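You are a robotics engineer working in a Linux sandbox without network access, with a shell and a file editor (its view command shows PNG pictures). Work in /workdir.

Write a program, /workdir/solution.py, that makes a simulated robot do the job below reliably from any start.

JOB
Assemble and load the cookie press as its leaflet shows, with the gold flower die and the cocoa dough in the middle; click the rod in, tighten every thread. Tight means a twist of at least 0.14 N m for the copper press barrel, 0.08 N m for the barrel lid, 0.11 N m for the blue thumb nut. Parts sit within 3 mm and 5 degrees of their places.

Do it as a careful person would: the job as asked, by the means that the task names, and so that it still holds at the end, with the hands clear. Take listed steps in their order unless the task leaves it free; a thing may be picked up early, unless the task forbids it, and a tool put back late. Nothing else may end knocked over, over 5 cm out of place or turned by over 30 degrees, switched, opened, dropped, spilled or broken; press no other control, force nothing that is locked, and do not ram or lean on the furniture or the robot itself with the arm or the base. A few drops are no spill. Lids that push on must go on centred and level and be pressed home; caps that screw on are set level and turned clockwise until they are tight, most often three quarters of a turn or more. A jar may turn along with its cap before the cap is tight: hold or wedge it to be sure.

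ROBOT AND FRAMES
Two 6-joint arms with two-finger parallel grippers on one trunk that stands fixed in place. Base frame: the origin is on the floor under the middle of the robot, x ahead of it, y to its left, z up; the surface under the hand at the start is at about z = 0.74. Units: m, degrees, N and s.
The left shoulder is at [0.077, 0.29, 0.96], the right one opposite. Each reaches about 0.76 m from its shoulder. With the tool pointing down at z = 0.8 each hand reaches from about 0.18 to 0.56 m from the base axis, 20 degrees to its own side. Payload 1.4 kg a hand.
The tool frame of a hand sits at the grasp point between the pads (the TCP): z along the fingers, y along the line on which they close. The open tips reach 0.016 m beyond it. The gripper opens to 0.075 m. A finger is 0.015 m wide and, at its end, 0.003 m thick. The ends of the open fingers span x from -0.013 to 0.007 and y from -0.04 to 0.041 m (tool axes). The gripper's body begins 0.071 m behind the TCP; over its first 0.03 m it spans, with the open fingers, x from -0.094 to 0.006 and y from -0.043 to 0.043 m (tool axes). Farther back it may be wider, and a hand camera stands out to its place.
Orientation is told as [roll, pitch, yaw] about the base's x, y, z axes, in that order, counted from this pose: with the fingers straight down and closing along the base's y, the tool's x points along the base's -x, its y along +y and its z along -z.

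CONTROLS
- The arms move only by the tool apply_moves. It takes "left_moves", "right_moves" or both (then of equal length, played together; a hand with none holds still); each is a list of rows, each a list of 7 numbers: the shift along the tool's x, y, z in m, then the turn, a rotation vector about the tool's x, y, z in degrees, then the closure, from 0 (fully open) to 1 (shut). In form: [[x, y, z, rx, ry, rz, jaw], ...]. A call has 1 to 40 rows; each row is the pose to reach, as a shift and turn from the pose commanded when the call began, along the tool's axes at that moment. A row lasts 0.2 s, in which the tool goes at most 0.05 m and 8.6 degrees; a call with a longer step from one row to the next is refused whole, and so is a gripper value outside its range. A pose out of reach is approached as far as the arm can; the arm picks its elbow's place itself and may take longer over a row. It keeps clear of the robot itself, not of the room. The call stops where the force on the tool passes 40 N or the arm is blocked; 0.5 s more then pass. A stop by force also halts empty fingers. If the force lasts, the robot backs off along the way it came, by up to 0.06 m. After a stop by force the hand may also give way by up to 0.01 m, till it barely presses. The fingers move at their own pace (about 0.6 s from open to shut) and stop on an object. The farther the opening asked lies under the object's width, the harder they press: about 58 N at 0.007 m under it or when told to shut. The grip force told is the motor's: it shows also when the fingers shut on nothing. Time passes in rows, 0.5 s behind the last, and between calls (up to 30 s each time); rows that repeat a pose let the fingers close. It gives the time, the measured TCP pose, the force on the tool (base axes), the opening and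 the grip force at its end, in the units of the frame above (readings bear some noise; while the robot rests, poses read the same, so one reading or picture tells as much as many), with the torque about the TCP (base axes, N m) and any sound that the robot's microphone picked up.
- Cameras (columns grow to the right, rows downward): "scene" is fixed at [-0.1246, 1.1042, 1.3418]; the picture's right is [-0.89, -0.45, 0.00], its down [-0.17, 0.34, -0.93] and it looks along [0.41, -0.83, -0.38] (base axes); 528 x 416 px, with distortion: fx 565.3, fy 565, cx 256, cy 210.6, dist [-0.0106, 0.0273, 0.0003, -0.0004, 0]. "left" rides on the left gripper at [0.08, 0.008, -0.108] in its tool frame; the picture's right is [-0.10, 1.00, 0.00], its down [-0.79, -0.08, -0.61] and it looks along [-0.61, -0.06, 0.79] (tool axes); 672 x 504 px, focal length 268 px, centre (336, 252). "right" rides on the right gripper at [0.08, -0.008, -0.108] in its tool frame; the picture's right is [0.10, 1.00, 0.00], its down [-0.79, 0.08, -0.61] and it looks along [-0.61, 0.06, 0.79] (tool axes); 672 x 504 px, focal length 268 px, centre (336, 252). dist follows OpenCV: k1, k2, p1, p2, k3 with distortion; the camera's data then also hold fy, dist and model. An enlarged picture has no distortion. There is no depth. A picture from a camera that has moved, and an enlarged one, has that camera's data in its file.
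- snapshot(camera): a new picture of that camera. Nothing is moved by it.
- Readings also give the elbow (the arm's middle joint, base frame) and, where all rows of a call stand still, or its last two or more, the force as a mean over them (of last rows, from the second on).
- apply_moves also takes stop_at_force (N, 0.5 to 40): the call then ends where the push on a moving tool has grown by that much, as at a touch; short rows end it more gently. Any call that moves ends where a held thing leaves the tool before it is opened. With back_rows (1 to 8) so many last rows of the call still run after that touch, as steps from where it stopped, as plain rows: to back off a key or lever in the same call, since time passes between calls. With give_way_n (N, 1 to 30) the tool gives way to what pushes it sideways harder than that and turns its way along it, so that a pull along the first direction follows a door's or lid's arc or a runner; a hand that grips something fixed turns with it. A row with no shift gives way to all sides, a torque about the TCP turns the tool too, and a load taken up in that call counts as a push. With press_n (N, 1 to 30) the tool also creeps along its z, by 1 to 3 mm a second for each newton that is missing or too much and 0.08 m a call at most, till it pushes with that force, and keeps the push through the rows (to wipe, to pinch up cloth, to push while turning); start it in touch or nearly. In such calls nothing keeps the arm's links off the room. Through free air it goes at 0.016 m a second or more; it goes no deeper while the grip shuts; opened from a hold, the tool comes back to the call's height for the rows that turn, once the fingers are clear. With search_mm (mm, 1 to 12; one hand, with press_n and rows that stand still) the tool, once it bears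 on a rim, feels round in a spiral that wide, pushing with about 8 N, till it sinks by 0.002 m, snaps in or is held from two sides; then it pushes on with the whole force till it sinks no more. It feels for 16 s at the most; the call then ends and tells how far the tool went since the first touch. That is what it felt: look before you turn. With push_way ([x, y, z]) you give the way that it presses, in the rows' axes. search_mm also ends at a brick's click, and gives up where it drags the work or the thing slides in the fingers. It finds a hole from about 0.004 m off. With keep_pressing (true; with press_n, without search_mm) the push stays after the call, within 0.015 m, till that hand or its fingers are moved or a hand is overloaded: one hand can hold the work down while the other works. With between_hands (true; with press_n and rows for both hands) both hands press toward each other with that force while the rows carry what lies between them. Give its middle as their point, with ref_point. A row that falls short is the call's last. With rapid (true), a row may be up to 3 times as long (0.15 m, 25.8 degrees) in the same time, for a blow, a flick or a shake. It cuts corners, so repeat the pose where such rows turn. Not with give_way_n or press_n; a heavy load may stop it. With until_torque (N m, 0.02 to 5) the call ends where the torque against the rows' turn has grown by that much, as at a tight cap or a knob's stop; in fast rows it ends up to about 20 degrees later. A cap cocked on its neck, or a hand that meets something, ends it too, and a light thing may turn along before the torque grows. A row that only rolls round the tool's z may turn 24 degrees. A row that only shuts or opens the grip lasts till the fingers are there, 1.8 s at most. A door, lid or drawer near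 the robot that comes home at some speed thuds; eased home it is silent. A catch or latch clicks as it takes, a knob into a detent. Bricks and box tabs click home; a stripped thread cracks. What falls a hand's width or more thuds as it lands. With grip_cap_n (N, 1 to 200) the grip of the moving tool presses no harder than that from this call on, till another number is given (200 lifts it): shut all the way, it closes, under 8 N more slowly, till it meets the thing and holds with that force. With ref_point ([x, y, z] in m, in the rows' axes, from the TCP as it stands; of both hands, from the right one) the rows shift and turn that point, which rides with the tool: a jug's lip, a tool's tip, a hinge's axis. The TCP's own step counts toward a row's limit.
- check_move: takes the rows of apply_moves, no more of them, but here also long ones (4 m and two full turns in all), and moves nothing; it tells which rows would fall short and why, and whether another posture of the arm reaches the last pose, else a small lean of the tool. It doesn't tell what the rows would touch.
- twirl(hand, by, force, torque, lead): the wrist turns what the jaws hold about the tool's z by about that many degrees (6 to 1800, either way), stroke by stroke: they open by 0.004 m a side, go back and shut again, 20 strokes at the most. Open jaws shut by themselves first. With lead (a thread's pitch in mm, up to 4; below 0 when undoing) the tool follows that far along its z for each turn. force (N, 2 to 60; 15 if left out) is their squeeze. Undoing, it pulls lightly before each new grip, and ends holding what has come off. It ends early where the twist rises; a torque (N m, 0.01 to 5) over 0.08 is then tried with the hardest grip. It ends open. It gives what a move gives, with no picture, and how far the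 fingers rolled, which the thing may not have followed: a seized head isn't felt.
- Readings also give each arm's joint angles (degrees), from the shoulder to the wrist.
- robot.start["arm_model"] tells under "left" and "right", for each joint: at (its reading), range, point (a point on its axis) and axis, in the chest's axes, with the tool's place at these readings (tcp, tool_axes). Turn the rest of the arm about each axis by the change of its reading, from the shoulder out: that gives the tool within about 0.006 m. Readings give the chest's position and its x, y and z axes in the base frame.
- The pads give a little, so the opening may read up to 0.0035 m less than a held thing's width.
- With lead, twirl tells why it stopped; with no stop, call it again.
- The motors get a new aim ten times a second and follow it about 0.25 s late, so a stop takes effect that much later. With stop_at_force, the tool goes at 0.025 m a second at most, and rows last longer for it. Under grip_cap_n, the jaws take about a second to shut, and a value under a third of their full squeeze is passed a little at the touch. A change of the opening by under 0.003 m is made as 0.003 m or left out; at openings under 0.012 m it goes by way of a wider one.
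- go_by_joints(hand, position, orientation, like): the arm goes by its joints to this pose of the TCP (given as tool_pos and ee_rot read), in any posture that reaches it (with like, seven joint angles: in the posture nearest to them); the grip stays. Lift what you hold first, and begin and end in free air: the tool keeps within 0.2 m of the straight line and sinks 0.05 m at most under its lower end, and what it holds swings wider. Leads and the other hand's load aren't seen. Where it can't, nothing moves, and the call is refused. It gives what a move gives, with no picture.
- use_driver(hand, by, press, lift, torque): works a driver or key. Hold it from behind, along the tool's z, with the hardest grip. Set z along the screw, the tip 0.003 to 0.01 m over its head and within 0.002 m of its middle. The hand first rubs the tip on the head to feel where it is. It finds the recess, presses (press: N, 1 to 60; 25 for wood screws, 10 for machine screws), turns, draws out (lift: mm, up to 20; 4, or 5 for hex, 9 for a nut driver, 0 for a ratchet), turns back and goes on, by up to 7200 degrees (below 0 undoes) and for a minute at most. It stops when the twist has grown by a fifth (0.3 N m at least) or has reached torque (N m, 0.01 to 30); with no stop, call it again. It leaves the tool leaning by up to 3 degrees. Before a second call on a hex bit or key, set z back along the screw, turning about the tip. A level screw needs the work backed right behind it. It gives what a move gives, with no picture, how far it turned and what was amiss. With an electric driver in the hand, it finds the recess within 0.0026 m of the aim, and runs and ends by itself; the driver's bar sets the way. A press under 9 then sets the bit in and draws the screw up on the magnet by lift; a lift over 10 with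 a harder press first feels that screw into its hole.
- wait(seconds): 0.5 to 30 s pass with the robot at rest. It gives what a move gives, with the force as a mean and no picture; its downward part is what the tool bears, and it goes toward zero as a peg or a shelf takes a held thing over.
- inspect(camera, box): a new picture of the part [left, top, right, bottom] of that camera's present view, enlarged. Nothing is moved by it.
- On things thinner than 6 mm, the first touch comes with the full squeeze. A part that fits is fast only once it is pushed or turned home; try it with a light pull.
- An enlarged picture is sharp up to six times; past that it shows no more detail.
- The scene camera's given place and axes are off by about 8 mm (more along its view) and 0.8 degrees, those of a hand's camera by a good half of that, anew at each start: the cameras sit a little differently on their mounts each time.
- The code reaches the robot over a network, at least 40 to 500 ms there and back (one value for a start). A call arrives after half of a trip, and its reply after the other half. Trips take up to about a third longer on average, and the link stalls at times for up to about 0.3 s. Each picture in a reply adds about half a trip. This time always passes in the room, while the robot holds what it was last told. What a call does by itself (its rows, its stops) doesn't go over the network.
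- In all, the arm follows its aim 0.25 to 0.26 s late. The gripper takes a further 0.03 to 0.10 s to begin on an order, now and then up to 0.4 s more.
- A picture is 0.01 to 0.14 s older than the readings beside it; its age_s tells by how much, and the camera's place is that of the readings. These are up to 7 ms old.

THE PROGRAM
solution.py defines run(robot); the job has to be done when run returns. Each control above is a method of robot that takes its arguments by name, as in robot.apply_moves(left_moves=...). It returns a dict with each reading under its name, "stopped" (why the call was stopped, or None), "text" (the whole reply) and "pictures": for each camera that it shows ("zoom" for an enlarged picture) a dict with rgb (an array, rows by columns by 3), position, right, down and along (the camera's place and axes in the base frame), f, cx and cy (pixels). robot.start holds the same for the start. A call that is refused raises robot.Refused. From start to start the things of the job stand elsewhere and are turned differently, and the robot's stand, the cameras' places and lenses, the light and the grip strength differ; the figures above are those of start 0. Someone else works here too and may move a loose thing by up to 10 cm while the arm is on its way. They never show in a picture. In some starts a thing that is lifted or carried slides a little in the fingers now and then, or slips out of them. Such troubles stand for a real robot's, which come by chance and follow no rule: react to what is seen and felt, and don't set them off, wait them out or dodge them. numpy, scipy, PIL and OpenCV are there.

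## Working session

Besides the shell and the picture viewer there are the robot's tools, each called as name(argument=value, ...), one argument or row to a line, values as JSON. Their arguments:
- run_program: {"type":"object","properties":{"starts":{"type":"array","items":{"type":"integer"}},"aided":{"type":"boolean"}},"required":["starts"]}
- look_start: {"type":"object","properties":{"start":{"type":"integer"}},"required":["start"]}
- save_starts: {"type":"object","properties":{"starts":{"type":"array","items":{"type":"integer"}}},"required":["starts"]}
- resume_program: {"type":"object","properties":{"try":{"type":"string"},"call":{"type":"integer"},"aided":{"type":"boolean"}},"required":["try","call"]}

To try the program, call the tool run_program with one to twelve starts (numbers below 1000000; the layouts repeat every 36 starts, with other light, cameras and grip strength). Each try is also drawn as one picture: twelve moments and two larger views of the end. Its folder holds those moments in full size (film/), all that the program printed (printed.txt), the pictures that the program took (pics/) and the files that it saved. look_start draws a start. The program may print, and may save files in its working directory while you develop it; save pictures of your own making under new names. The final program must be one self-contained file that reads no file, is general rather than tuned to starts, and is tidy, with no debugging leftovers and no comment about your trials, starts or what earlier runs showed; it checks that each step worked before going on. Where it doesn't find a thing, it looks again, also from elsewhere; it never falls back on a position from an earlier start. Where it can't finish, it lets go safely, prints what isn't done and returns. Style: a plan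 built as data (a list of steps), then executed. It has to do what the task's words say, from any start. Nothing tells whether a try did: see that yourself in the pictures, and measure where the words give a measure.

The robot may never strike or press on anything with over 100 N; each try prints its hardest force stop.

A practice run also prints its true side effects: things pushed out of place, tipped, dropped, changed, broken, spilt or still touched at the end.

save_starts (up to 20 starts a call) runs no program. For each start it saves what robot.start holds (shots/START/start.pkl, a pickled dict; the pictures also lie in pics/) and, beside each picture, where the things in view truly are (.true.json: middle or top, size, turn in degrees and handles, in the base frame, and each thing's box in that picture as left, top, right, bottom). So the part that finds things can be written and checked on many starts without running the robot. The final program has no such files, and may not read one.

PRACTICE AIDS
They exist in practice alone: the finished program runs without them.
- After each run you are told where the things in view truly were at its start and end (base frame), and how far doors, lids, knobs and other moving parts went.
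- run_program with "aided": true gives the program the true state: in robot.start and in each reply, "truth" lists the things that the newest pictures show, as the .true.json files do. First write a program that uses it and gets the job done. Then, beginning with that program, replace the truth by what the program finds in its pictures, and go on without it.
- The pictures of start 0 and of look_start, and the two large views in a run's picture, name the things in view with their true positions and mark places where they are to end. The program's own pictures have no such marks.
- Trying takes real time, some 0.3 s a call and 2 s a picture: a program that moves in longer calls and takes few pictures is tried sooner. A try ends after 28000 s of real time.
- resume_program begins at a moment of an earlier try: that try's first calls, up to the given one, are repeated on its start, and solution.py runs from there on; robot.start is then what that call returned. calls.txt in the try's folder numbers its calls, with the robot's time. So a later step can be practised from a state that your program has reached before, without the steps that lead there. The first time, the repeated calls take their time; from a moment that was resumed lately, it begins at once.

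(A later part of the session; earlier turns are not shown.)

```bash
cd /workdir && wc -l src/*.py && cat src/geom.py src/arm.py
```

```text
   285 src/arm.py
   263 src/edges.py
   159 src/eyes.py
   163 src/geom.py
   179 src/hands.py
   377 src/job.py
    89 src/parts.py
   183 src/planner.py
    32 src/shapes.py
    98 src/sight.py
   205 src/world.py
  2033 total
import copy
import math

import cv2
import numpy as np
from scipy import ndimage, optimize, spatial
from scipy.spatial.transform import Rotation

UP = np.array([0.0, 0.0, 1.0])
FINGERS_DOWN = np.diag([-1.0, 1.0, -1.0])


def unit(v):
    v = np.asarray(v, float)
    return v / np.linalg.norm(v, axis=-1, keepdims=True)


def rot(vector):
    return cv2.Rodrigues(np.asarray(vector, float))[0]


def rotvec(matrix):
    return Rotation.from_matrix(matrix).as_rotvec()


def pose(position=(0, 0, 0), axes=np.eye(3)):
    T = np.eye(4)
    T[:3, :3], T[:3, 3] = axes, position
    return T


def inv(T):
    return pose(-T[:3, :3].T @ T[:3, 3], T[:3, :3].T)


def apply(T, points):
    return np.asarray(points, float) @ T[:3, :3].T + T[:3, 3]


def shifted(T, shift):
    return pose(T[:3, 3] + shift, T[:3, :3])


def turned(T, vector, about):
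    R = rot(vector)
    return pose(about + R @ (T[:3, 3] - about), R @ T[:3, :3])


def spun(T, degrees):
    """The pose turned about the upright through its origin by each of the angles."""
    return np.array([turned(T, UP * math.radians(angle), T[:3, 3]) for angle in degrees])


def swing(a, b):
    """Rotation vector that takes direction a to direction b."""
    c = np.cross(a, b)
    s = np.linalg.norm(c)
    return c / s * math.atan2(s, np.dot(a, b)) if s > 1e-9 else np.zeros(3)


def between(A, B, share):
    turn = rotvec(A[:3, :3].T @ B[:3, :3])
    return pose(A[:3, 3] + share * (B[:3, 3] - A[:3, 3]), A[:3, :3] @ rot(share * turn))


def gap(A, B):
    """Distance in m and angle in degrees between two poses."""
    return np.linalg.norm(A[:3, 3] - B[:3, 3]), math.degrees(np.linalg.norm(rotvec(A[:3, :3].T @ B[:3, :3])))


def wrap(angle, period=2 * math.pi):
    return (angle + period / 2) % period - period / 2


def heading(degrees):
    return np.array([math.cos(math.radians(degrees)), math.sin(math.radians(degrees)), 0.0])


def hand_axes(yaw, pitch=0.0, roll=0.0):
    """Tool axes, fingers down, then rolled, pitched and yawed (degrees)."""
    return Rotation.from_euler("xyz", [roll, pitch, yaw], degrees=True).as_matrix() @ FINGERS_DOWN


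def rpy(axes):
    return Rotation.from_matrix(axes @ FINGERS_DOWN).as_euler("xyz", degrees=True)


def turns_about(axis, angles):
    """Rotation matrices about one axis for an array of angles."""
    K = np.array([[0, -axis[2], axis[1]], [axis[2], 0, -axis[0]], [-axis[1], axis[0], 0]])
    a = np.asarray(angles, float)[..., None, None]
    return np.eye(3) + np.sin(a) * K + (1 - np.cos(a)) * (K @ K)


def angle_about(axis, a, b):
    """Signed angle from a to b, seen along the axis."""
    along = (a @ axis) * (b @ axis)
    return np.arctan2(np.cross(a, b) @ axis, np.sum(a * b, -1) - along)


class Chain:
    """Kinematics of one arm, in the base frame and in radians."""

    def __init__(self, model, chest):
        used = [0, 1, 3, 4, 5, 6]
        self.q0 = np.radians(model["at"])[used]
        self.low, self.high = np.radians(model["range"])[used].T
        self.points = apply(chest, model["point"])[used]
        self.axes = unit(np.array(model["axis"])[used] @ chest[:3, :3].T)
        u, _, v = np.linalg.svd(np.array(model["tool_axes"]).T)
        self.tool = chest @ pose(model["tcp"], u @ v)
        self.wrist = self.points[4] + self.axes[4] * (self.axes[4] @ (self.points[5] - self.points[4]))

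    def moved(self, T):
        chain = copy.copy(self)
        chain.points, chain.axes = apply(T, self.points), self.axes @ T[:3, :3].T
        chain.tool, chain.wrist = T @ self.tool, apply(T, self.wrist)
        return chain

    def links(self, q):
        """The displacement of each link from where the model gives it: [..., 6, 4, 4]."""
        q = np.asarray(q, float)
        out, T = [], np.eye(4)
        for j in range(6):
            step = np.zeros(q.shape[:-1] + (4, 4))
            step[..., :3, :3] = turns_about(self.axes[j], q[..., j] - self.q0[j])
            step[..., :3, 3] = self.points[j] - step[..., :3, :3] @ self.points[j]
            step[..., 3, 3] = 1
            T = T @ step
            out.append(T)
        return np.stack(out, -3)

    def forward(self, q):
        return self.links(q)[..., 5, :, :] @ self.tool

    def solve(self, T):
        """Elbow-up joint angles for tool poses, and the room (rad) left to the nearest limit or to full stretch."""
        D = np.asarray(T) @ inv(self.tool)
        a, p = self.axes, self.points
        wrist = D[..., :3, :3] @ self.wrist + D[..., :3, 3]
        d1 = angle_about(a[0], self.wrist - p[0], wrist - p[0])
        back = turns_about(a[0], -d1)
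        R = back @ D[..., :3, :3]
        wrist = (back @ (wrist - p[0])[..., None])[..., 0] + p[0]
        roll_axis = R @ a[5]
        side = np.cross(a[4], a[5]) @ a[1]
        d5 = (np.arcsin(np.clip(roll_axis @ a[1], -1, 1)) - math.asin(a[5] @ a[1])) * np.sign(side)
        R5 = turns_about(a[4], d5)
        pitch = angle_about(a[1], R5 @ a[5], roll_axis)
        Rp = turns_about(a[1], pitch)
        d6 = angle_about(a[5], a[4], np.swapaxes(Rp @ R5, -1, -2) @ R @ a[4])
        reach = wrist - Rp @ (self.wrist - p[3]) - p[1]
        flat = np.eye(3) - np.outer(a[1], a[1])
        upper, fore = flat @ (p[2] - p[1]), flat @ (p[3] - p[2])
        lu, lf = np.linalg.norm(upper), np.linalg.norm(fore)
        cosine = (np.sum((reach @ flat) ** 2, -1) - lu ** 2 - lf ** 2) / (2 * lu * lf)
        bend = angle_about(a[1], upper, fore)
        d3 = np.sign(bend) * np.arccos(np.clip(cosine, -1, 1)) - bend
        d2 = angle_about(a[1], upper + turns_about(a[1], d3) @ fore, reach)
        q = self.q0 + np.stack([d1, d2, d3, pitch - d2 - d3, d5, d6], -1)
        middle = (self.low + self.high) / 2
        q = middle + wrap(q - middle)
        return q, np.minimum(np.minimum(q - self.low, self.high - q).min(-1), 1.5 * (1 - np.abs(cosine)))


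TABLE = 0.74
FINGER = np.array([(6.5, 0, 15.7), (-4.6, 0, 15.8), (-16.9, 0, 2.2), (-34.6, 0, -24.9), (6.45, 2.5, 15.25), (7.6, 6.6, -13.2),
                   (9.3, 20, -49.7), (6.1, 1.7, 15.8), (7, 0, -50), (-50, 0, -50), (-4.6, 2.5, 15.3), (-45, 18, -50)])
PALM = Block([(x, y, z) for x in (-94, 9) for y in (-50, 50) for z in (-62, -125)])
FINGER_BALLS = np.array([(5, 1.5, 14.5, 1.5), (-3, 1.5, 14.5, 1.5), (4.5, 2, 7, 2.5), (-9, 2, 7, 2), (4, 2.5, -2, 3),
                         (-17, 2, -2, 2.5), (4, 3.5, -15, 4), (-12, 3.5, -15, 4), (-27, 3, -15, 4), (1, 7, -32, 7),
                         (-22, 7, -32, 7), (-44, 5, -32, 6), (-3, 11, -52, 11), (-35, 11, -52, 11), (-62, 8, -48, 9),
                         (-92, 8, -58, 9)]) / 1000
HAND_BALLS = np.array([(x, y, -86, 15) for x in (-9, -44, -79) for y in (-28, 0, 28)]
                      + [(-44, 0, -122, 32), (-44, 0, -160, 34), (15, 0, -118, 14), (50, 0, -122, 14),
                         (88, 0, -121, 24)]) / 1000
FRICTION = np.radians([0.2, 0.8, 0.5, 0.2, 0.22, 0.22])
SCATTER = np.radians([0.06, 0.17, 0.3, 0.13, 0.05, 0.1])
STIFFNESS = np.array([80, 80, 80, 10, 10, 10])
FULL_GRIP = 200


class Trouble(Exception):
    """A step did not go as it should."""


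class Lost(Trouble):
    """A thing is not where it should be."""

    def __init__(self, thing, where):
        super().__init__(f"the {thing.name} is not {where}")
        self.thing = thing


class Lines(Block):
    """Edges that hide nothing."""

    def hides(self, points, eye):
        return np.zeros(len(points), bool)


class Arm:
    """One arm with its camera. Joint angles q and poses are true ones: the readings plus the offsets found."""

    def __init__(self, robot, side):
        start = robot.start
        self.robot, self.side = robot, side
        self.sign = 1 if side == "left" else -1
        self.chain = self.told = Chain(start["arm_model"][side], pose(start["chest position"], np.array(start["chest axes"]).T))
        self.base = self.chain.points[0] * [1, 1, 0]
        self.offsets, self.errors, self.heard = np.zeros(6), np.zeros(14), ""
        self.note(start)
        along, right = unit([-0.6095, -0.06 * self.sign, 0.7905]), unit([-0.098 * self.sign, 0.9952, 0])
        self.told_mount = camera_pose({"position": [0.0798, 0.008 * self.sign, -0.1077], "right": right,
                                       "down": np.cross(along, right), "along": along})
        self.mount = self.seen_mount = self.told_mount
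        self.aim, self.adrift = self.reading, False
        self.friction, self.sag, self.way = FRICTION.copy(), np.zeros(6), np.zeros(6)
        self.doubt = np.array([np.diag([0.004, 0.25 * friction]) ** 2 for friction in FRICTION])
        self.jaw, self.held, self.strained, self.anchored = 0.0, None, False, False
        self.fingers = [Block(FINGER * [1, s, 1]) for s in (-1, 1)]

    def note(self, reply):
        told = {key[len(self.side) + 1:]: value for key, value in reply.items() if key.startswith(self.side + "_")}
        self.reading = self.told.solve(pose(told["tool_pos"], hand_axes(*told["ee_rot"][::-1])))[0]
        self.width, self.squeeze = told["width"], told["grasp_force"]
        self.force, self.torque = np.array(told.get("mean force", told["ft_force"])), np.array(told["torque"])
        self.stopped = reply["stopped"]
        self.heard += " ".join(line for line in reply["text"].splitlines() if "heard" in line)

    @property
    def q(self):
        return self.reading + self.offsets

    @property
    def tool(self):
        return self.chain.forward(self.q)

    def hand_solids(self):
        tool = self.tool
        return [(finger, tool @ pose([0, s * self.width / 2, 0])) for finger, s in zip(self.fingers, (-1, 1))] + [(PALM, tool)]

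    def balls(self, q, width=None):
        """Centres [..., n, 3] and radii of balls that cover the hand, wrist and arm."""
        links = self.chain.links(q)
        tool = links[..., 5, :, :] @ self.chain.tool
        half = np.array([0, (max(self.width, 0.0751 * (1 - self.jaw)) if width is None else width) / 2, 0, 0])
        hand = np.vstack([FINGER_BALLS + half, (FINGER_BALLS + half) * [1, -1, 1, 1], HAND_BALLS])
        centres = [np.einsum("...ij,nj->...ni", tool[..., :3, :3], hand[:, :3]) + tool[..., None, :3, 3]]
        p = self.chain.points
        on_links = [(1, p[1:2] + np.outer([0.5, 0.75, 1], p[2] - p[1])), (2, p[2:3] + np.outer([0.25, 0.5, 0.75, 1], p[3] - p[2])),
                    (3, np.array([p[4] + 0.02 * unit(p[4] - self.chain.wrist)]))]
        for link, points in on_links:
            T = links[..., link, :, :]
            centres.append(np.einsum("...ij,nj->...ni", T[..., :3, :3], points) + T[..., None, :3, 3])
        return np.concatenate(centres, -2), np.r_[hand[:, 3], np.full(8, 0.042)]

    def send(self, aims, **options):
        """Play commanded joint angles as rows."""
        tools = self.chain.forward(np.vstack([self.aim, aims]))
        counts = [int(max(np.divide(gap(a, b), (0.048, 8.4))) / (3 if options.get("rapid") else 1)) + 1 for a, b in zip(tools, tools[1:])]
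        aims = np.vstack([np.linspace(a, b, n + 1)[1:] for a, b, n in zip(np.vstack([self.aim, aims]), aims, counts)])
        for first in range(0, len(aims), 40):
            part = aims[first:first + 40]
            steps = inv(self.chain.forward(self.aim)) @ self.chain.forward(part)
            rows = np.c_[steps[:, :3, 3], np.degrees(rotvec(steps[:, :3, :3])), np.full(len(part), self.jaw)]
            self.note(self.robot.apply_moves(**{self.side + "_moves": rows.tolist()}, **options))
            self.aim = part[-1]
            if self.stopped or "press_n" in options or "give_way_n" in options:
                self.lose_aim()
                break

    def lose_aim(self):
        self.aim, self.adrift, self.way = self.reading + self.sag, True, np.zeros(6)
        self.doubt[:, 0, 0] += 1e-4

    def regain_aim(self):
        if self.adrift:
            T = self.told.forward(self.reading)
            self.note(self.robot.go_by_joints(hand=self.side, position=T[:3, 3].tolist(), orientation=rpy(T[:3, :3]).tolist()))
            self.aim, self.adrift, self.sag, self.way = self.told.solve(T)[0], False, np.zeros(6), np.zeros(6)

    def follow(self, path, speed, steady=False, learn=True, push=0.0, **options):
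        """Move along joint angles at a speed in m a row, leading each joint by its friction and by a downward push in N."""
        path = np.vstack([self.q, path])
        tools = self.chain.forward(path)
        shift = np.linalg.norm(np.diff(tools[:, :3, 3], axis=0), axis=1)
        turn = np.linalg.norm(rotvec(np.swapaxes(tools[:-1, :3, :3], 1, 2) @ tools[1:, :3, :3]), axis=1)
        turn = np.maximum(turn, np.abs(np.diff(path, axis=0)).max(1))
        rows = np.r_[0, np.cumsum(np.maximum(shift / speed, turn / min(0.4 if options.get("rapid") else 0.14 if steady else 0.1, 5 * speed)) + 1e-9)]
        count = int(rows[-1] * (1 if steady else 1.5)) + (1 if steady else 2)
        share = np.arange(count + 1) / count
        share = share if steady else share ** 2 * (3 - 2 * share)
        goals = np.stack([np.interp(share * rows[-1], rows, joint) for joint in path.T], 1)
        aims, mark, way = [], goals[0], np.zeros(6)
        for goal in goals[1:]:
            moves = np.abs(goal - mark) > 5e-4
            way, mark = np.where(moves, np.sign(goal - mark), way), np.where(moves, goal, mark)
            aims.append(goal - self.offsets + self.sag + self.friction * way + (self.bearing(goal, (0, 0, 0), push) if push else 0))
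        before, self.way, self.strained = self.reading, way, True
        self.send(np.array(aims), **options)
        self.doubt[:, 0, 0] += 1e-4 * shift.sum() + 1e-7
        if learn and not (self.stopped or options or push):
            surprise = np.clip(self.aim - self.reading - self.sag - self.friction * way, -0.02, 0.02)
            stuck = np.abs(self.reading - before) < 5e-4
            surprise = np.where(stuck, np.abs(goals[-1] - goals[0]).clip(0, 0.003) * way, surprise)
            self.learn(surprise, np.abs(mark - goals[0]) > 5e-4, 0.002 + 0.06 * speed)

    def learn(self, surprise, moved, noise):
        """A Kalman step for each joint's sag and friction, from how far it ended off its expected place."""
        effect = np.stack([moved, self.way * moved], 1)
        spread = np.einsum("jab,jb->ja", self.doubt, effect)
        gain = spread / (np.sum(spread * effect, 1) + noise ** 2)[:, None]
        self.doubt -= gain[:, :, None] * spread[:, None]
        self.sag = self.sag + gain[:, 0] * surprise
        self.friction = np.clip(self.friction + gain[:, 1] * surprise, 0.3 * FRICTION, 2.5 * FRICTION)

    def line(self, goal, start=None):
        """Joint angles along the straight way to a pose."""
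        start = self.tool if start is None else start
        shift, turn = gap(start, goal)
        count = int(max(shift / 0.004, turn / 2)) + 1
        path, room = self.chain.solve(np.array([between(start, goal, (k + 1) / count) for k in range(count)]))
        if room[-1] < -0.02:
            raise Trouble(f"the {self.side} arm cannot reach there")
        return path

    def slide(self, goal, within=None, point=(0, 0, 0), speed=0.008):
        """Go straight to a pose; with within, correct until a point of the tool is that near."""
        if gap(self.tool, goal)[0] > 0.004 or gap(self.tool, goal)[1] > 1.5:
            self.follow(self.line(goal), speed)
            self.expect_free()
        for attempt in range(8 if within else 0):
            if np.linalg.norm(self.miss(goal, point)) < within * (1 + attempt / 6):
                break
            self.nudge(goal, point)

    def miss(self, goal, point, q=None):
        """How far a point of the tool is from where it should be, with the tool's turn counted as a length."""
        tool = self.chain.forward(self.q if q is None else q)
        return np.r_[apply(goal, point) - apply(tool, point), 0.04 * rotvec(goal[:3, :3] @ tool[:3, :3].T)]

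    def nudge(self, goal, point):
        """Correct a small miss with the joints that do it with the least scatter."""
        miss = self.miss(goal, point)
        J = np.array([(miss - self.miss(goal, point, self.q + 1e-4 * joint)) / 1e-4 for joint in np.eye(6)]).T
        choices = []
        for used in np.array(list(np.ndindex((2,) * 6))[1:]):
            step = np.linalg.lstsq(J * used, miss, rcond=1e-6)[0] * used
            choices.append((np.sum((J @ step - miss) ** 2) + np.sum((J * SCATTER * used) ** 2), step))
        self.follow([self.q + min(choices, key=lambda choice: choice[0])[1]], 0.01, steady=True)
        self.expect_free()

    def bearing(self, q, point, force):
        """How far each joint has to be aimed beyond its place for a point of the tool to push down with a force."""
        heights = apply(np.eye(4), [apply(T, point) for T in self.chain.forward(np.vstack([q, q + 1e-4 * np.eye(6)]))])[:, 2]
        return -force * (heights[1:] - heights[0]) / 1e-4 / STIFFNESS

    def expect_free(self):
        if self.stopped:
            raise Trouble(f"the {self.side} arm was stopped: {self.stopped}")

    def rest(self):
        """Take a fresh reading."""
        self.note(self.robot.wait(seconds=0.5))
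        return self

    def relax(self):
        """Aim each joint at where it is, so that it rests in the middle of its friction."""
        if self.strained:
            self.way, self.strained = np.zeros(6), False
            self.send(np.array([self.reading + self.sag]))

    def open_on_the_way(self, opening):
        self.jaw = float(np.clip(1 - opening / 0.0751, 0, 1))

    def set_jaw(self, opening, force=None):
        """Open to a width, or shut (opening 0) with a force."""
        self.relax()
        self.jaw = float(np.clip(1 - opening / 0.0751, 0, 1))
        self.doubt[:, 0, 0] += 1e-5
        self.send(np.array([self.aim] * 2), **({} if force is None else {"grip_cap_n": force}))

    def pinch(self, width):
        """Hold something brittle with a few newtons, closing on it a millimetre farther at each try.

        The jaws go by whole millimetres, and squeeze hard if they end short of what was asked: so ask a little less."""
        aim = width + 0.0001
        for _ in range(3):
            self.set_jaw(width + 0.006, FULL_GRIP)
            aim = self.width - math.floor((self.width - aim + 0.001) * 1000) / 1000
            self.jaw = 1 - (aim + 0.00035) / 0.0751
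            self.send(np.array([self.aim]))
            if self.squeeze > 0.9:
                return
            aim -= 0.0005

    def picture(self, points=None):
        """A new picture, enlarged round the points if any are given; T is the camera's pose."""
        box = None
        if points is not None:
            seen = apply(inv(self.tool @ self.mount), points)
            pixels = 267.6 * seen[:, :2] / np.maximum(seen[:, 2:], 0.02) + [336, 252]
            low, high = np.clip(pixels.min(0), 0, [672, 504]), np.clip(pixels.max(0), 0, [672, 504])
            size = np.array([4, 3]) * int(np.clip(np.max((high - low) / [4, 3]) + 1, 28, 168))
            corner = np.clip((low + high - size) / 2, 0, [672, 504] - size).astype(int)
            box = [*corner.tolist(), *(corner + size).tolist()] if size[0] < 600 else None
        if box:
            data = self.robot.inspect(camera=self.side, box=box)["pictures"]["zoom"]
        else:
            data = self.robot.snapshot(camera=self.side)["pictures"][self.side]
        return self.adopt(data)

    def adopt(self, data):
        self.reading = self.told.solve(camera_pose(data) @ inv(self.told_mount))[0]
        picture = Picture(data)
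        picture.arm, picture.reading = self, self.reading
        self.place(picture)
        picture.hand = [(shape, inv(picture.T) @ T) for shape, T in self.hand_solids()]
        return picture

    def place(self, picture):
        picture.T, picture.maps = self.chain.forward(picture.reading + self.offsets) @ self.mount, {}

    def corrected(self, errors):
        """Joint offsets, kinematics and camera mount for errors of the joints (6), the stand (5) and the camera's aim (3)."""
        foot = pose(self.told.points[0])
        stand = foot @ pose(errors[6:9], rot([*errors[9:11], 0])) @ inv(foot)
        return errors[:6], self.told.moved(stand), pose(axes=rot(errors[11:])) @ self.seen_mount

    def find_mount(self, picture):
        """Place the camera on the hand by the edges of the open fingers."""
        body = []
        for s in (-1, 1):
            v = FINGER * [1, s, 1] + [0, s * self.width * 500, 0]
            lines = [(0.9 * v[a] + 0.1 * v[b], 0.1 * v[a] + 0.9 * v[b]) for a, b in ((0, 1), (1, 2), (2, 3), (4, 5), (5, 6))]
            body.append((Lines(v, lines + [(v[7] - [0, 0.4, 0], v[7] + [0, 0.4, 0])]), np.eye(4)))
        guess = inv(self.told_mount)
        fit = locate(picture, body, guess, pose(axes=guess[:3, :3]), [0.005] * 3 + [0.008] * 3)
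        if fit is None or fit.support < 0.5:
            return False
        self.mount = self.seen_mount = inv(fit.T)
        return True


def camera_pose(data):
    u, _, v = np.linalg.svd(np.array([data["right"], data["down"], data["along"]]).T)
    return pose(data["position"], u @ v)
```

```bash
cd /workdir && cat src/parts.py src/world.py
```

```text
SPINS = np.arange(0, 360, 15)
TURNS = spun(np.eye(4), SPINS)


def top_grasps(tip, leans):
    """Tool poses in an upright part's frame, with the lowest corner of the fingers at the height tip."""
    grasps = []
    for lean in leans:
        axes = hand_axes(0, -lean)
        pad = np.array([0.001 + 0.003 * math.sin(math.radians(lean)), 0, 0.012])
        grasps.append(pose([*-(axes @ pad)[:2], tip - (FINGER[:4] @ axes[2]).min() / 1000], axes))
    return np.array(grasps)


def wall_grasps(leans):
    """Tool poses across the barrel's wall, as high as its collar and the palm allow."""
    pad = spatial.ConvexHull(FINGER[:, [0, 2]] / 1000).equations
    collar = np.array([(x, 0, 0.099) for x in np.linspace(-0.011, 0.011, 5)])
    grasps = []
    for lean in leans:
        for flip in (0, math.pi):
            axes = hand_axes(0, -lean) @ rot(flip * UP)
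            for height in (0.072, 0.064, 0.056, 0.048):
                grasp = pose(height * UP - 0.001 * axes[:, 2], axes)
                beside = (apply(inv(grasp), collar)[:, [0, 2]] @ pad[:, :2].T + pad[:, 2]).max(1).min()
                if beside > 0.004 and apply(inv(grasp), BARREL.corners)[:, 2].min() > -0.06:
                    grasps.append(grasp)
                    break
    return np.array(grasps)


class Part:
    """How a part is handled. Lengths are given in mm, and heights are those of its bottom in the press.

    width, tip, force: where and how hard the fingers hold it (no force: it is brittle). lean: how far the hand may lean
    at the press. view: from how far ahead and aside the hand looks at the press. entry: where the part is lined up.
    release: between which heights it is let go. rest: where it then comes to lie."""

    def __init__(self, shapes, width, tip, force, lean=0, view=(0, 0), entry=0, release=(0, 0), rest=0, rise=30, grasps=None):
        self.shapes, self.force = shapes, force
        self.width, self.tip, self.entry, self.rest, self.rise = np.array([width, tip, entry, rest, rise]) / 1000
        self.view, self.release = np.array([view, release]) / 1000
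        self.opening = min(self.width + 0.016, 0.075)
        self.grasps = top_grasps(self.tip, (-10, 0, 10, 20, 27, 34, 40, 45, 50)) if grasps is None else grasps
        self.fit = np.degrees(np.arccos(-self.grasps[:, 2, 2])) < lean + 0.5
        self.turns, self.askew = np.array([TURNS] * len(self.grasps)), np.zeros(len(TURNS))


class Bar(Part):
    """A part that is not round. It can be taken by an end too, and swings into line when the fingers close on it askew."""

    def __init__(self, *arguments):
        super().__init__(*arguments)
        pivots = [np.eye(4)] * len(self.grasps) + [pose([-0.028, 0, 0])] * 4
        self.grasps = np.array(pivots) @ np.vstack([self.grasps, self.grasps[-4:]])
        self.fit = np.r_[self.fit, [False] * 4]
        angles = np.arange(-45, 46, 15)
        self.turns = np.array([[end @ turn @ inv(pivot) for end in spun(np.eye(4), (0, 180)) for turn in spun(pivot, angles)]
                               for pivot in pivots])
        self.askew = np.tile(np.abs(angles), 2)


class Thread:
    """A thread: its pitch and the seat of its part in mm, its turns, and the grip, push and twist that it is tightened with."""

    def __init__(self, pitch, seat, turns, force, push, twist):
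        self.pitch, self.seat, self.turns, self.force, self.push, self.twist = pitch / 1000, seat / 1000, turns, force, push, twist


PARTS = {
    "foot": Part([FOOT], 57, 19, 30),
    "die": Part([DIE], 47, 2.5, 20, 20, (0, 60), 36.5, (30.5, 35), 17),
    "barrel": Part([BARREL], 48, 103.5, FULL_GRIP, 62, (0, 75), 36.5, (25, 34), 30, 50, wall_grasps(range(30, 141, 10))),
    "honey": Part([DOUGH], 39, 16, None, 34, (0, 50), 141, (124, 131)),
    "cocoa": Part([DOUGH], 39, 16, None, 34, (0, 50), 141, (124, 131)),
    "piston": Part([PISTON], 18, 15, 25, 20, (0, 50), 141, (120, 130), 108.2),
    "rod": Part([SHAFT, SQUARE, STUD], 10, 45, FULL_GRIP, 50, (0, 15), 138, (123, 128.5), 121, 50),
    "lid": Part([LID], 56.4, 7, 30, 27, (40, 0), 204, (126, 134.5), 131),
    "handle": Bar([HANDLE], 20, 2.5, 30, 27, (0, 28), 216.5, (194, 198.5), 191),
    "nut": Part([NUT], 25.4, 5, 25, 27, (28, 0), 216.5, (206, 211.7), 209.7),
}
THREADS = {"barrel": Thread(3, 23.8, 2, 40, 12, 0.25), "lid": Thread(3, 124.5, 2, 40, 12, 0.2), "nut": Thread(1, 203.5, 6, 22, 0, 0.2)}
STANDS = {"plate": [PLATE], "rod holder": [ROD_HOLDER], "die holder": [DIE_HOLDER], "other die": [DIE], "shelf": [SHELF]}
SHAPES = {**STANDS, **{name: part.shapes for name, part in PARTS.items()}}
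BEDS = {"honey": {"plate": 0.0037}, "cocoa": {"plate": 0.0037}, "die": {"die holder": 0.02}, "die holder": {"die": 0, "other die": 0},
        "plate": {"honey": 0, "cocoa": 0}, "rod holder": {"rod": 0}}
WHOLE_PRESS = [Turned([(0, 0), (40, 0), (29, 16), (29, 147), (0, 147)], [], []), Turned([(0, 0), (12, 0), (12, 215), (0, 215)], [], [])]


LIFTS = np.radians([(0, -8, 0, 4, 0, 0), (0, -8, -8, 12, 0, 0), (0, -18, 0, 6, 0, 0), (0, -18, -14, 20, 0, 0), (0, -30, 0, 5, 0, 0),
                    (0, -30, -20, 20, 0, 0), (0, -45, -10, 10, 0, 0)])


class Thing:
    """Something on the table: a list of (shape, pose) pairs and the pose T of the whole."""

    def __init__(self, name, T=None, shapes=None):
        self.name, self.T = name, T
        self.body = [(shape, np.eye(4)) for shape in shapes or SHAPES[name]]
        self.grip, self.screwed = None, 0.0

    def solids(self, T=None):
        T = self.T if T is None else T
        return [(shape, T @ at) for shape, at in self.body]

    def corners(self, T=None):
        return np.vstack([apply(at, shape.corners) for shape, at in self.solids(T)])

    def middle(self, T=None):
        corners = self.corners(T)
        return (corners.min(0) + corners.max(0)) / 2

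    def distance(self, points):
        return np.min([shape.distance(apply(inv(at), points)) for shape, at in self.solids()], 0)


class World:
    """What the robot knows of the table, and moves that keep clear of it."""

    def __init__(self, robot):
        self.robot = robot
        self.left, self.right = self.arms = [Arm(robot, "left"), Arm(robot, "right")]
        self.things, self.pressed = [], []
        self.shelf = Thing("shelf", np.eye(4))
        self.table = None

    def named(self, name):
        return next(thing for thing in self.things if thing.name == name)

    def on_press(self, point):
        return bool(self.pressed) and np.linalg.norm((point - self.pressed[0].T[:3, 3])[:2]) < 0.03

    def top(self):
        """How high the press reaches."""
        return max(thing.corners()[:, 2].max() for thing in self.pressed)

    def move(self, thing, T):
        """Note a thing's new pose; the foot takes along what is built on it."""
        for rider in self.pressed[1:] if thing.name == "foot" else []:
            rider.T = T @ inv(thing.T) @ rider.T
        thing.T = T

    def inside(self, points):
        """How far the points lie within the table's outline."""
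        return -(points[..., :2] @ self.table[:, :2].T + self.table[:, 2]).max(-1)

    def ground(self, thing, point):
        """The height above the table at which a thing would stand at a point."""
        for bed in self.standing():
            if bed.name in BEDS.get(thing.name, ()) and bed.distance(np.r_[point[:2], TABLE + 0.002]) < 0:
                return BEDS[thing.name][bed.name]
        return 0.0

    def other(self, arm):
        return self.right if arm is self.left else self.left

    def standing(self):
        return [thing for thing in self.things if thing.T is not None and thing.grip is None]

    def clearance(self, arm, q, width=None, ignore=(), alone=False):
        """Least distance of the arm from everything else for each posture in q; alone leaves out its load and the other arm."""
        centres, radii = arm.balls(q, width)
        room = np.minimum((centres[..., 2] - radii - TABLE + 0.006).min(-1),
                          (self.shelf.distance(centres[..., :-8, :]) - radii[:-8]).min(-1))
        if not alone:
            room = np.minimum(room, self.apart(arm, q, width, self.other(arm).q) - 0.005)
        if arm.held and not alone:
            tool = arm.chain.forward(q)
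            corners = np.einsum("...ij,nj->...ni", tool[..., :3, :3], arm.held.corners(arm.held.grip)) + tool[..., None, :3, 3]
            room = np.minimum(room, corners[..., 2].min(-1) - TABLE + 0.01)
            centres, radii = np.concatenate([centres, corners], -2), np.r_[radii, np.zeros(corners.shape[-2])]
        for thing in self.standing():
            corners = thing.corners()
            near = np.all((centres > corners.min(0) - 0.08) & (centres < corners.max(0) + 0.08), -1)
            if thing not in ignore and near.any():
                distance = np.full(near.shape, 0.08)
                distance[near] = thing.distance(centres[near])
                room = np.minimum(room, (distance - radii).min(-1))
        return room

    def apart(self, arm, q, width, others):
        """Least distance of the arm from the other one, whose joint angles are given."""
        (mine, radii), (theirs, sizes) = arm.balls(q, width), self.other(arm).balls(others)
        distance = np.linalg.norm(mine[..., radii > 0.003, None, :] - theirs[sizes > 0.003], axis=-1)
        return (distance - radii[radii > 0.003, None] - sizes[sizes > 0.003]).min((-1, -2))

    def ways_up(self, arm, q):
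        """Joint paths that lift the hand from a posture, the lowest first: straight up, or by raising the arm."""
        ways = [np.array([q, np.clip(q + lift, arm.chain.low + 0.03, arm.chain.high - 0.03)]) for lift in LIFTS]
        path, room = arm.chain.solve(np.array([shifted(arm.chain.forward(q), height * UP) for height in np.arange(1, 9) * 0.03]))
        ways += [np.vstack([q, path[:count]]) for count in (2, 4, 6, 8) if room[:count].min() > 0.03]
        return [q[None]] + sorted(ways, key=lambda way: arm.chain.forward(way[-1])[2, 3])

    def travel(self, arm, goal, speed=0.035):
        """Go to a pose by the joints, rising over whatever is in the way."""
        end, room = arm.chain.solve(goal)
        if room < -0.02:
            raise Trouble(f"the {arm.side} arm cannot reach there")
        ends = self.clearance(arm, np.array([arm.q, end]))
        ups, downs = self.ways_up(arm, arm.q), self.ways_up(arm, end)
        best = None
        for a, b in sorted(np.ndindex(len(ups), len(downs)), key=lambda ab: (max(ab), sum(ab))):
            via = np.vstack([ups[a], downs[b][::-1]])
            path = np.vstack([np.linspace(p, n, int(np.abs(n - p).max() / 0.035) + 2)[1:] for p, n in zip(via, via[1:])])
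            at = arm.chain.forward(path)[:, :3, 3]
            gone = np.cumsum(np.linalg.norm(np.diff(at, axis=0, prepend=[arm.tool[:3, 3]]), axis=1))
            wanted = np.minimum(np.minimum(ends[0] + 0.15 * gone, ends[1] + 0.15 * (gone[-1] - gone)) - 0.002, 0.022)
            lack = (wanted - self.clearance(arm, path)).max()
            if best is None or lack < best[0]:
                best = lack, path
            if lack <= 0:
                break
        if best[0] > 0.012:
            raise Trouble(f"the {arm.side} arm has no free way")
        if arm.adrift and ends[0] > 0.012:
            arm.regain_aim()
        arm.follow(best[1], speed)
        arm.expect_free()
        if arm.adrift and ends[1] > 0.012:
            arm.regain_aim()
            arm.follow([end], speed)

    def park(self, arm):
        goal = pose(arm.base + 0.25 * heading(25 * arm.sign) + 0.98 * UP, hand_axes(25 * arm.sign))
        if gap(arm.tool, goal)[0] > 0.03:
            self.travel(arm, goal)

    def covers(self, picture, thing):
        """Solids that may hide a part of the thing, in the camera's frame."""
        back = inv(picture.T)
        pixels = picture.project(apply(back, thing.corners(self.pose_of(thing))))
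        found = list(picture.hand)
        for other in self.things:
            if other is not thing and other.T is not None:
                for shape, T in other.solids(back @ self.pose_of(other)):
                    theirs = picture.project(apply(T, shape.corners))
                    if np.all(theirs.max(0) > pixels.min(0) - 8) and np.all(theirs.min(0) < pixels.max(0) + 8):
                        found.append((shape, T))
        other = self.other(picture.arm)
        return found + [(shape, back @ T) for shape, T in other.hand_solids() + self.shelf.solids()]

    def pose_of(self, thing):
        for arm in self.arms:
            if arm.held is thing:
                thing.T = arm.tool @ thing.grip
        return thing.T

    def find(self, picture, thing, spread, axes=np.eye(3), guess=None, count=3):
        """Fit a thing near where it should be; spread is along and about the axes. The fit's T is in the base frame."""
        guess = self.pose_of(thing) if guess is None else guess
        back = inv(picture.T)
        fit = locate(picture, thing.body, back @ guess, back @ pose(thing.middle(guess), axes), spread,
                     self.covers(picture, thing), count)
        if fit:
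            fit.T = picture.T @ fit.T
        return fit

    def calibrate(self, sightings, pictures):
        """Joint offsets, the arms' stands and the things' places from sightings: (picture, thing, its middle in the camera's frame)."""
        things = list({id(thing): thing for _, thing, _ in sightings}.values())
        which = np.array([things.index(thing) for _, thing, _ in sightings])
        side = np.array([self.arms.index(picture.arm) for picture, _, _ in sightings])
        readings = np.array([picture.reading for picture, _, _ in sightings])
        seen = np.array([point for _, _, point in sightings])
        middles = np.array([thing.middle() for thing in things])
        sizes = np.array([np.ptp(thing.corners(), axis=0).max() for thing in things])[which]
        far = np.linalg.norm(seen, axis=1)
        doubt = np.tile([0.035] * 6 + [0.003] * 3 + [0.006] * 2 + [0.004] * 3, 2)

        def errors(x):
            places = middles + np.c_[x[28:].reshape(-1, 2), np.zeros(len(things))]
            miss = np.zeros(seen.shape)
            for k, arm in enumerate(self.arms):
                offsets, chain, mount = arm.corrected(x[14 * k:14 * k + 14])
                T = chain.forward(readings[side == k] + offsets) @ mount
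                miss[side == k] = np.einsum("nji,nj->ni", T[:, :3, :3], places[which[side == k]] - T[:, :3, 3]) - seen[side == k]
            deep = np.sum(miss * seen, 1) / far
            across = (miss - deep[:, None] * seen / far[:, None]) / (0.0005 + 0.002 * far[:, None])
            return np.r_[across.ravel(), deep / (0.001 + 0.0015 * far ** 2 / sizes)], x[:28] / doubt

        x = np.r_[self.left.errors, self.right.errors, np.zeros(2 * len(things))]
        for scale in (20, 5, 2, 1.5):
            weights = 1 / np.sqrt(1 + (errors(x)[0] / scale) ** 2)
            x = optimize.least_squares(lambda x: np.concatenate([e * w for e, w in zip(errors(x), (weights, 1))]), x,
                                       x_scale=0.01, max_nfev=8).x
        for arm, found in zip(self.arms, x[:28].reshape(2, 14)):
            arm.errors = found
            arm.offsets, arm.chain, arm.mount = arm.corrected(found)
        for thing, shift in zip(things, x[28:].reshape(-1, 2)):
            thing.T = shifted(thing.T, [*shift, 0])
        for picture in pictures:
            picture.arm.place(picture)
```

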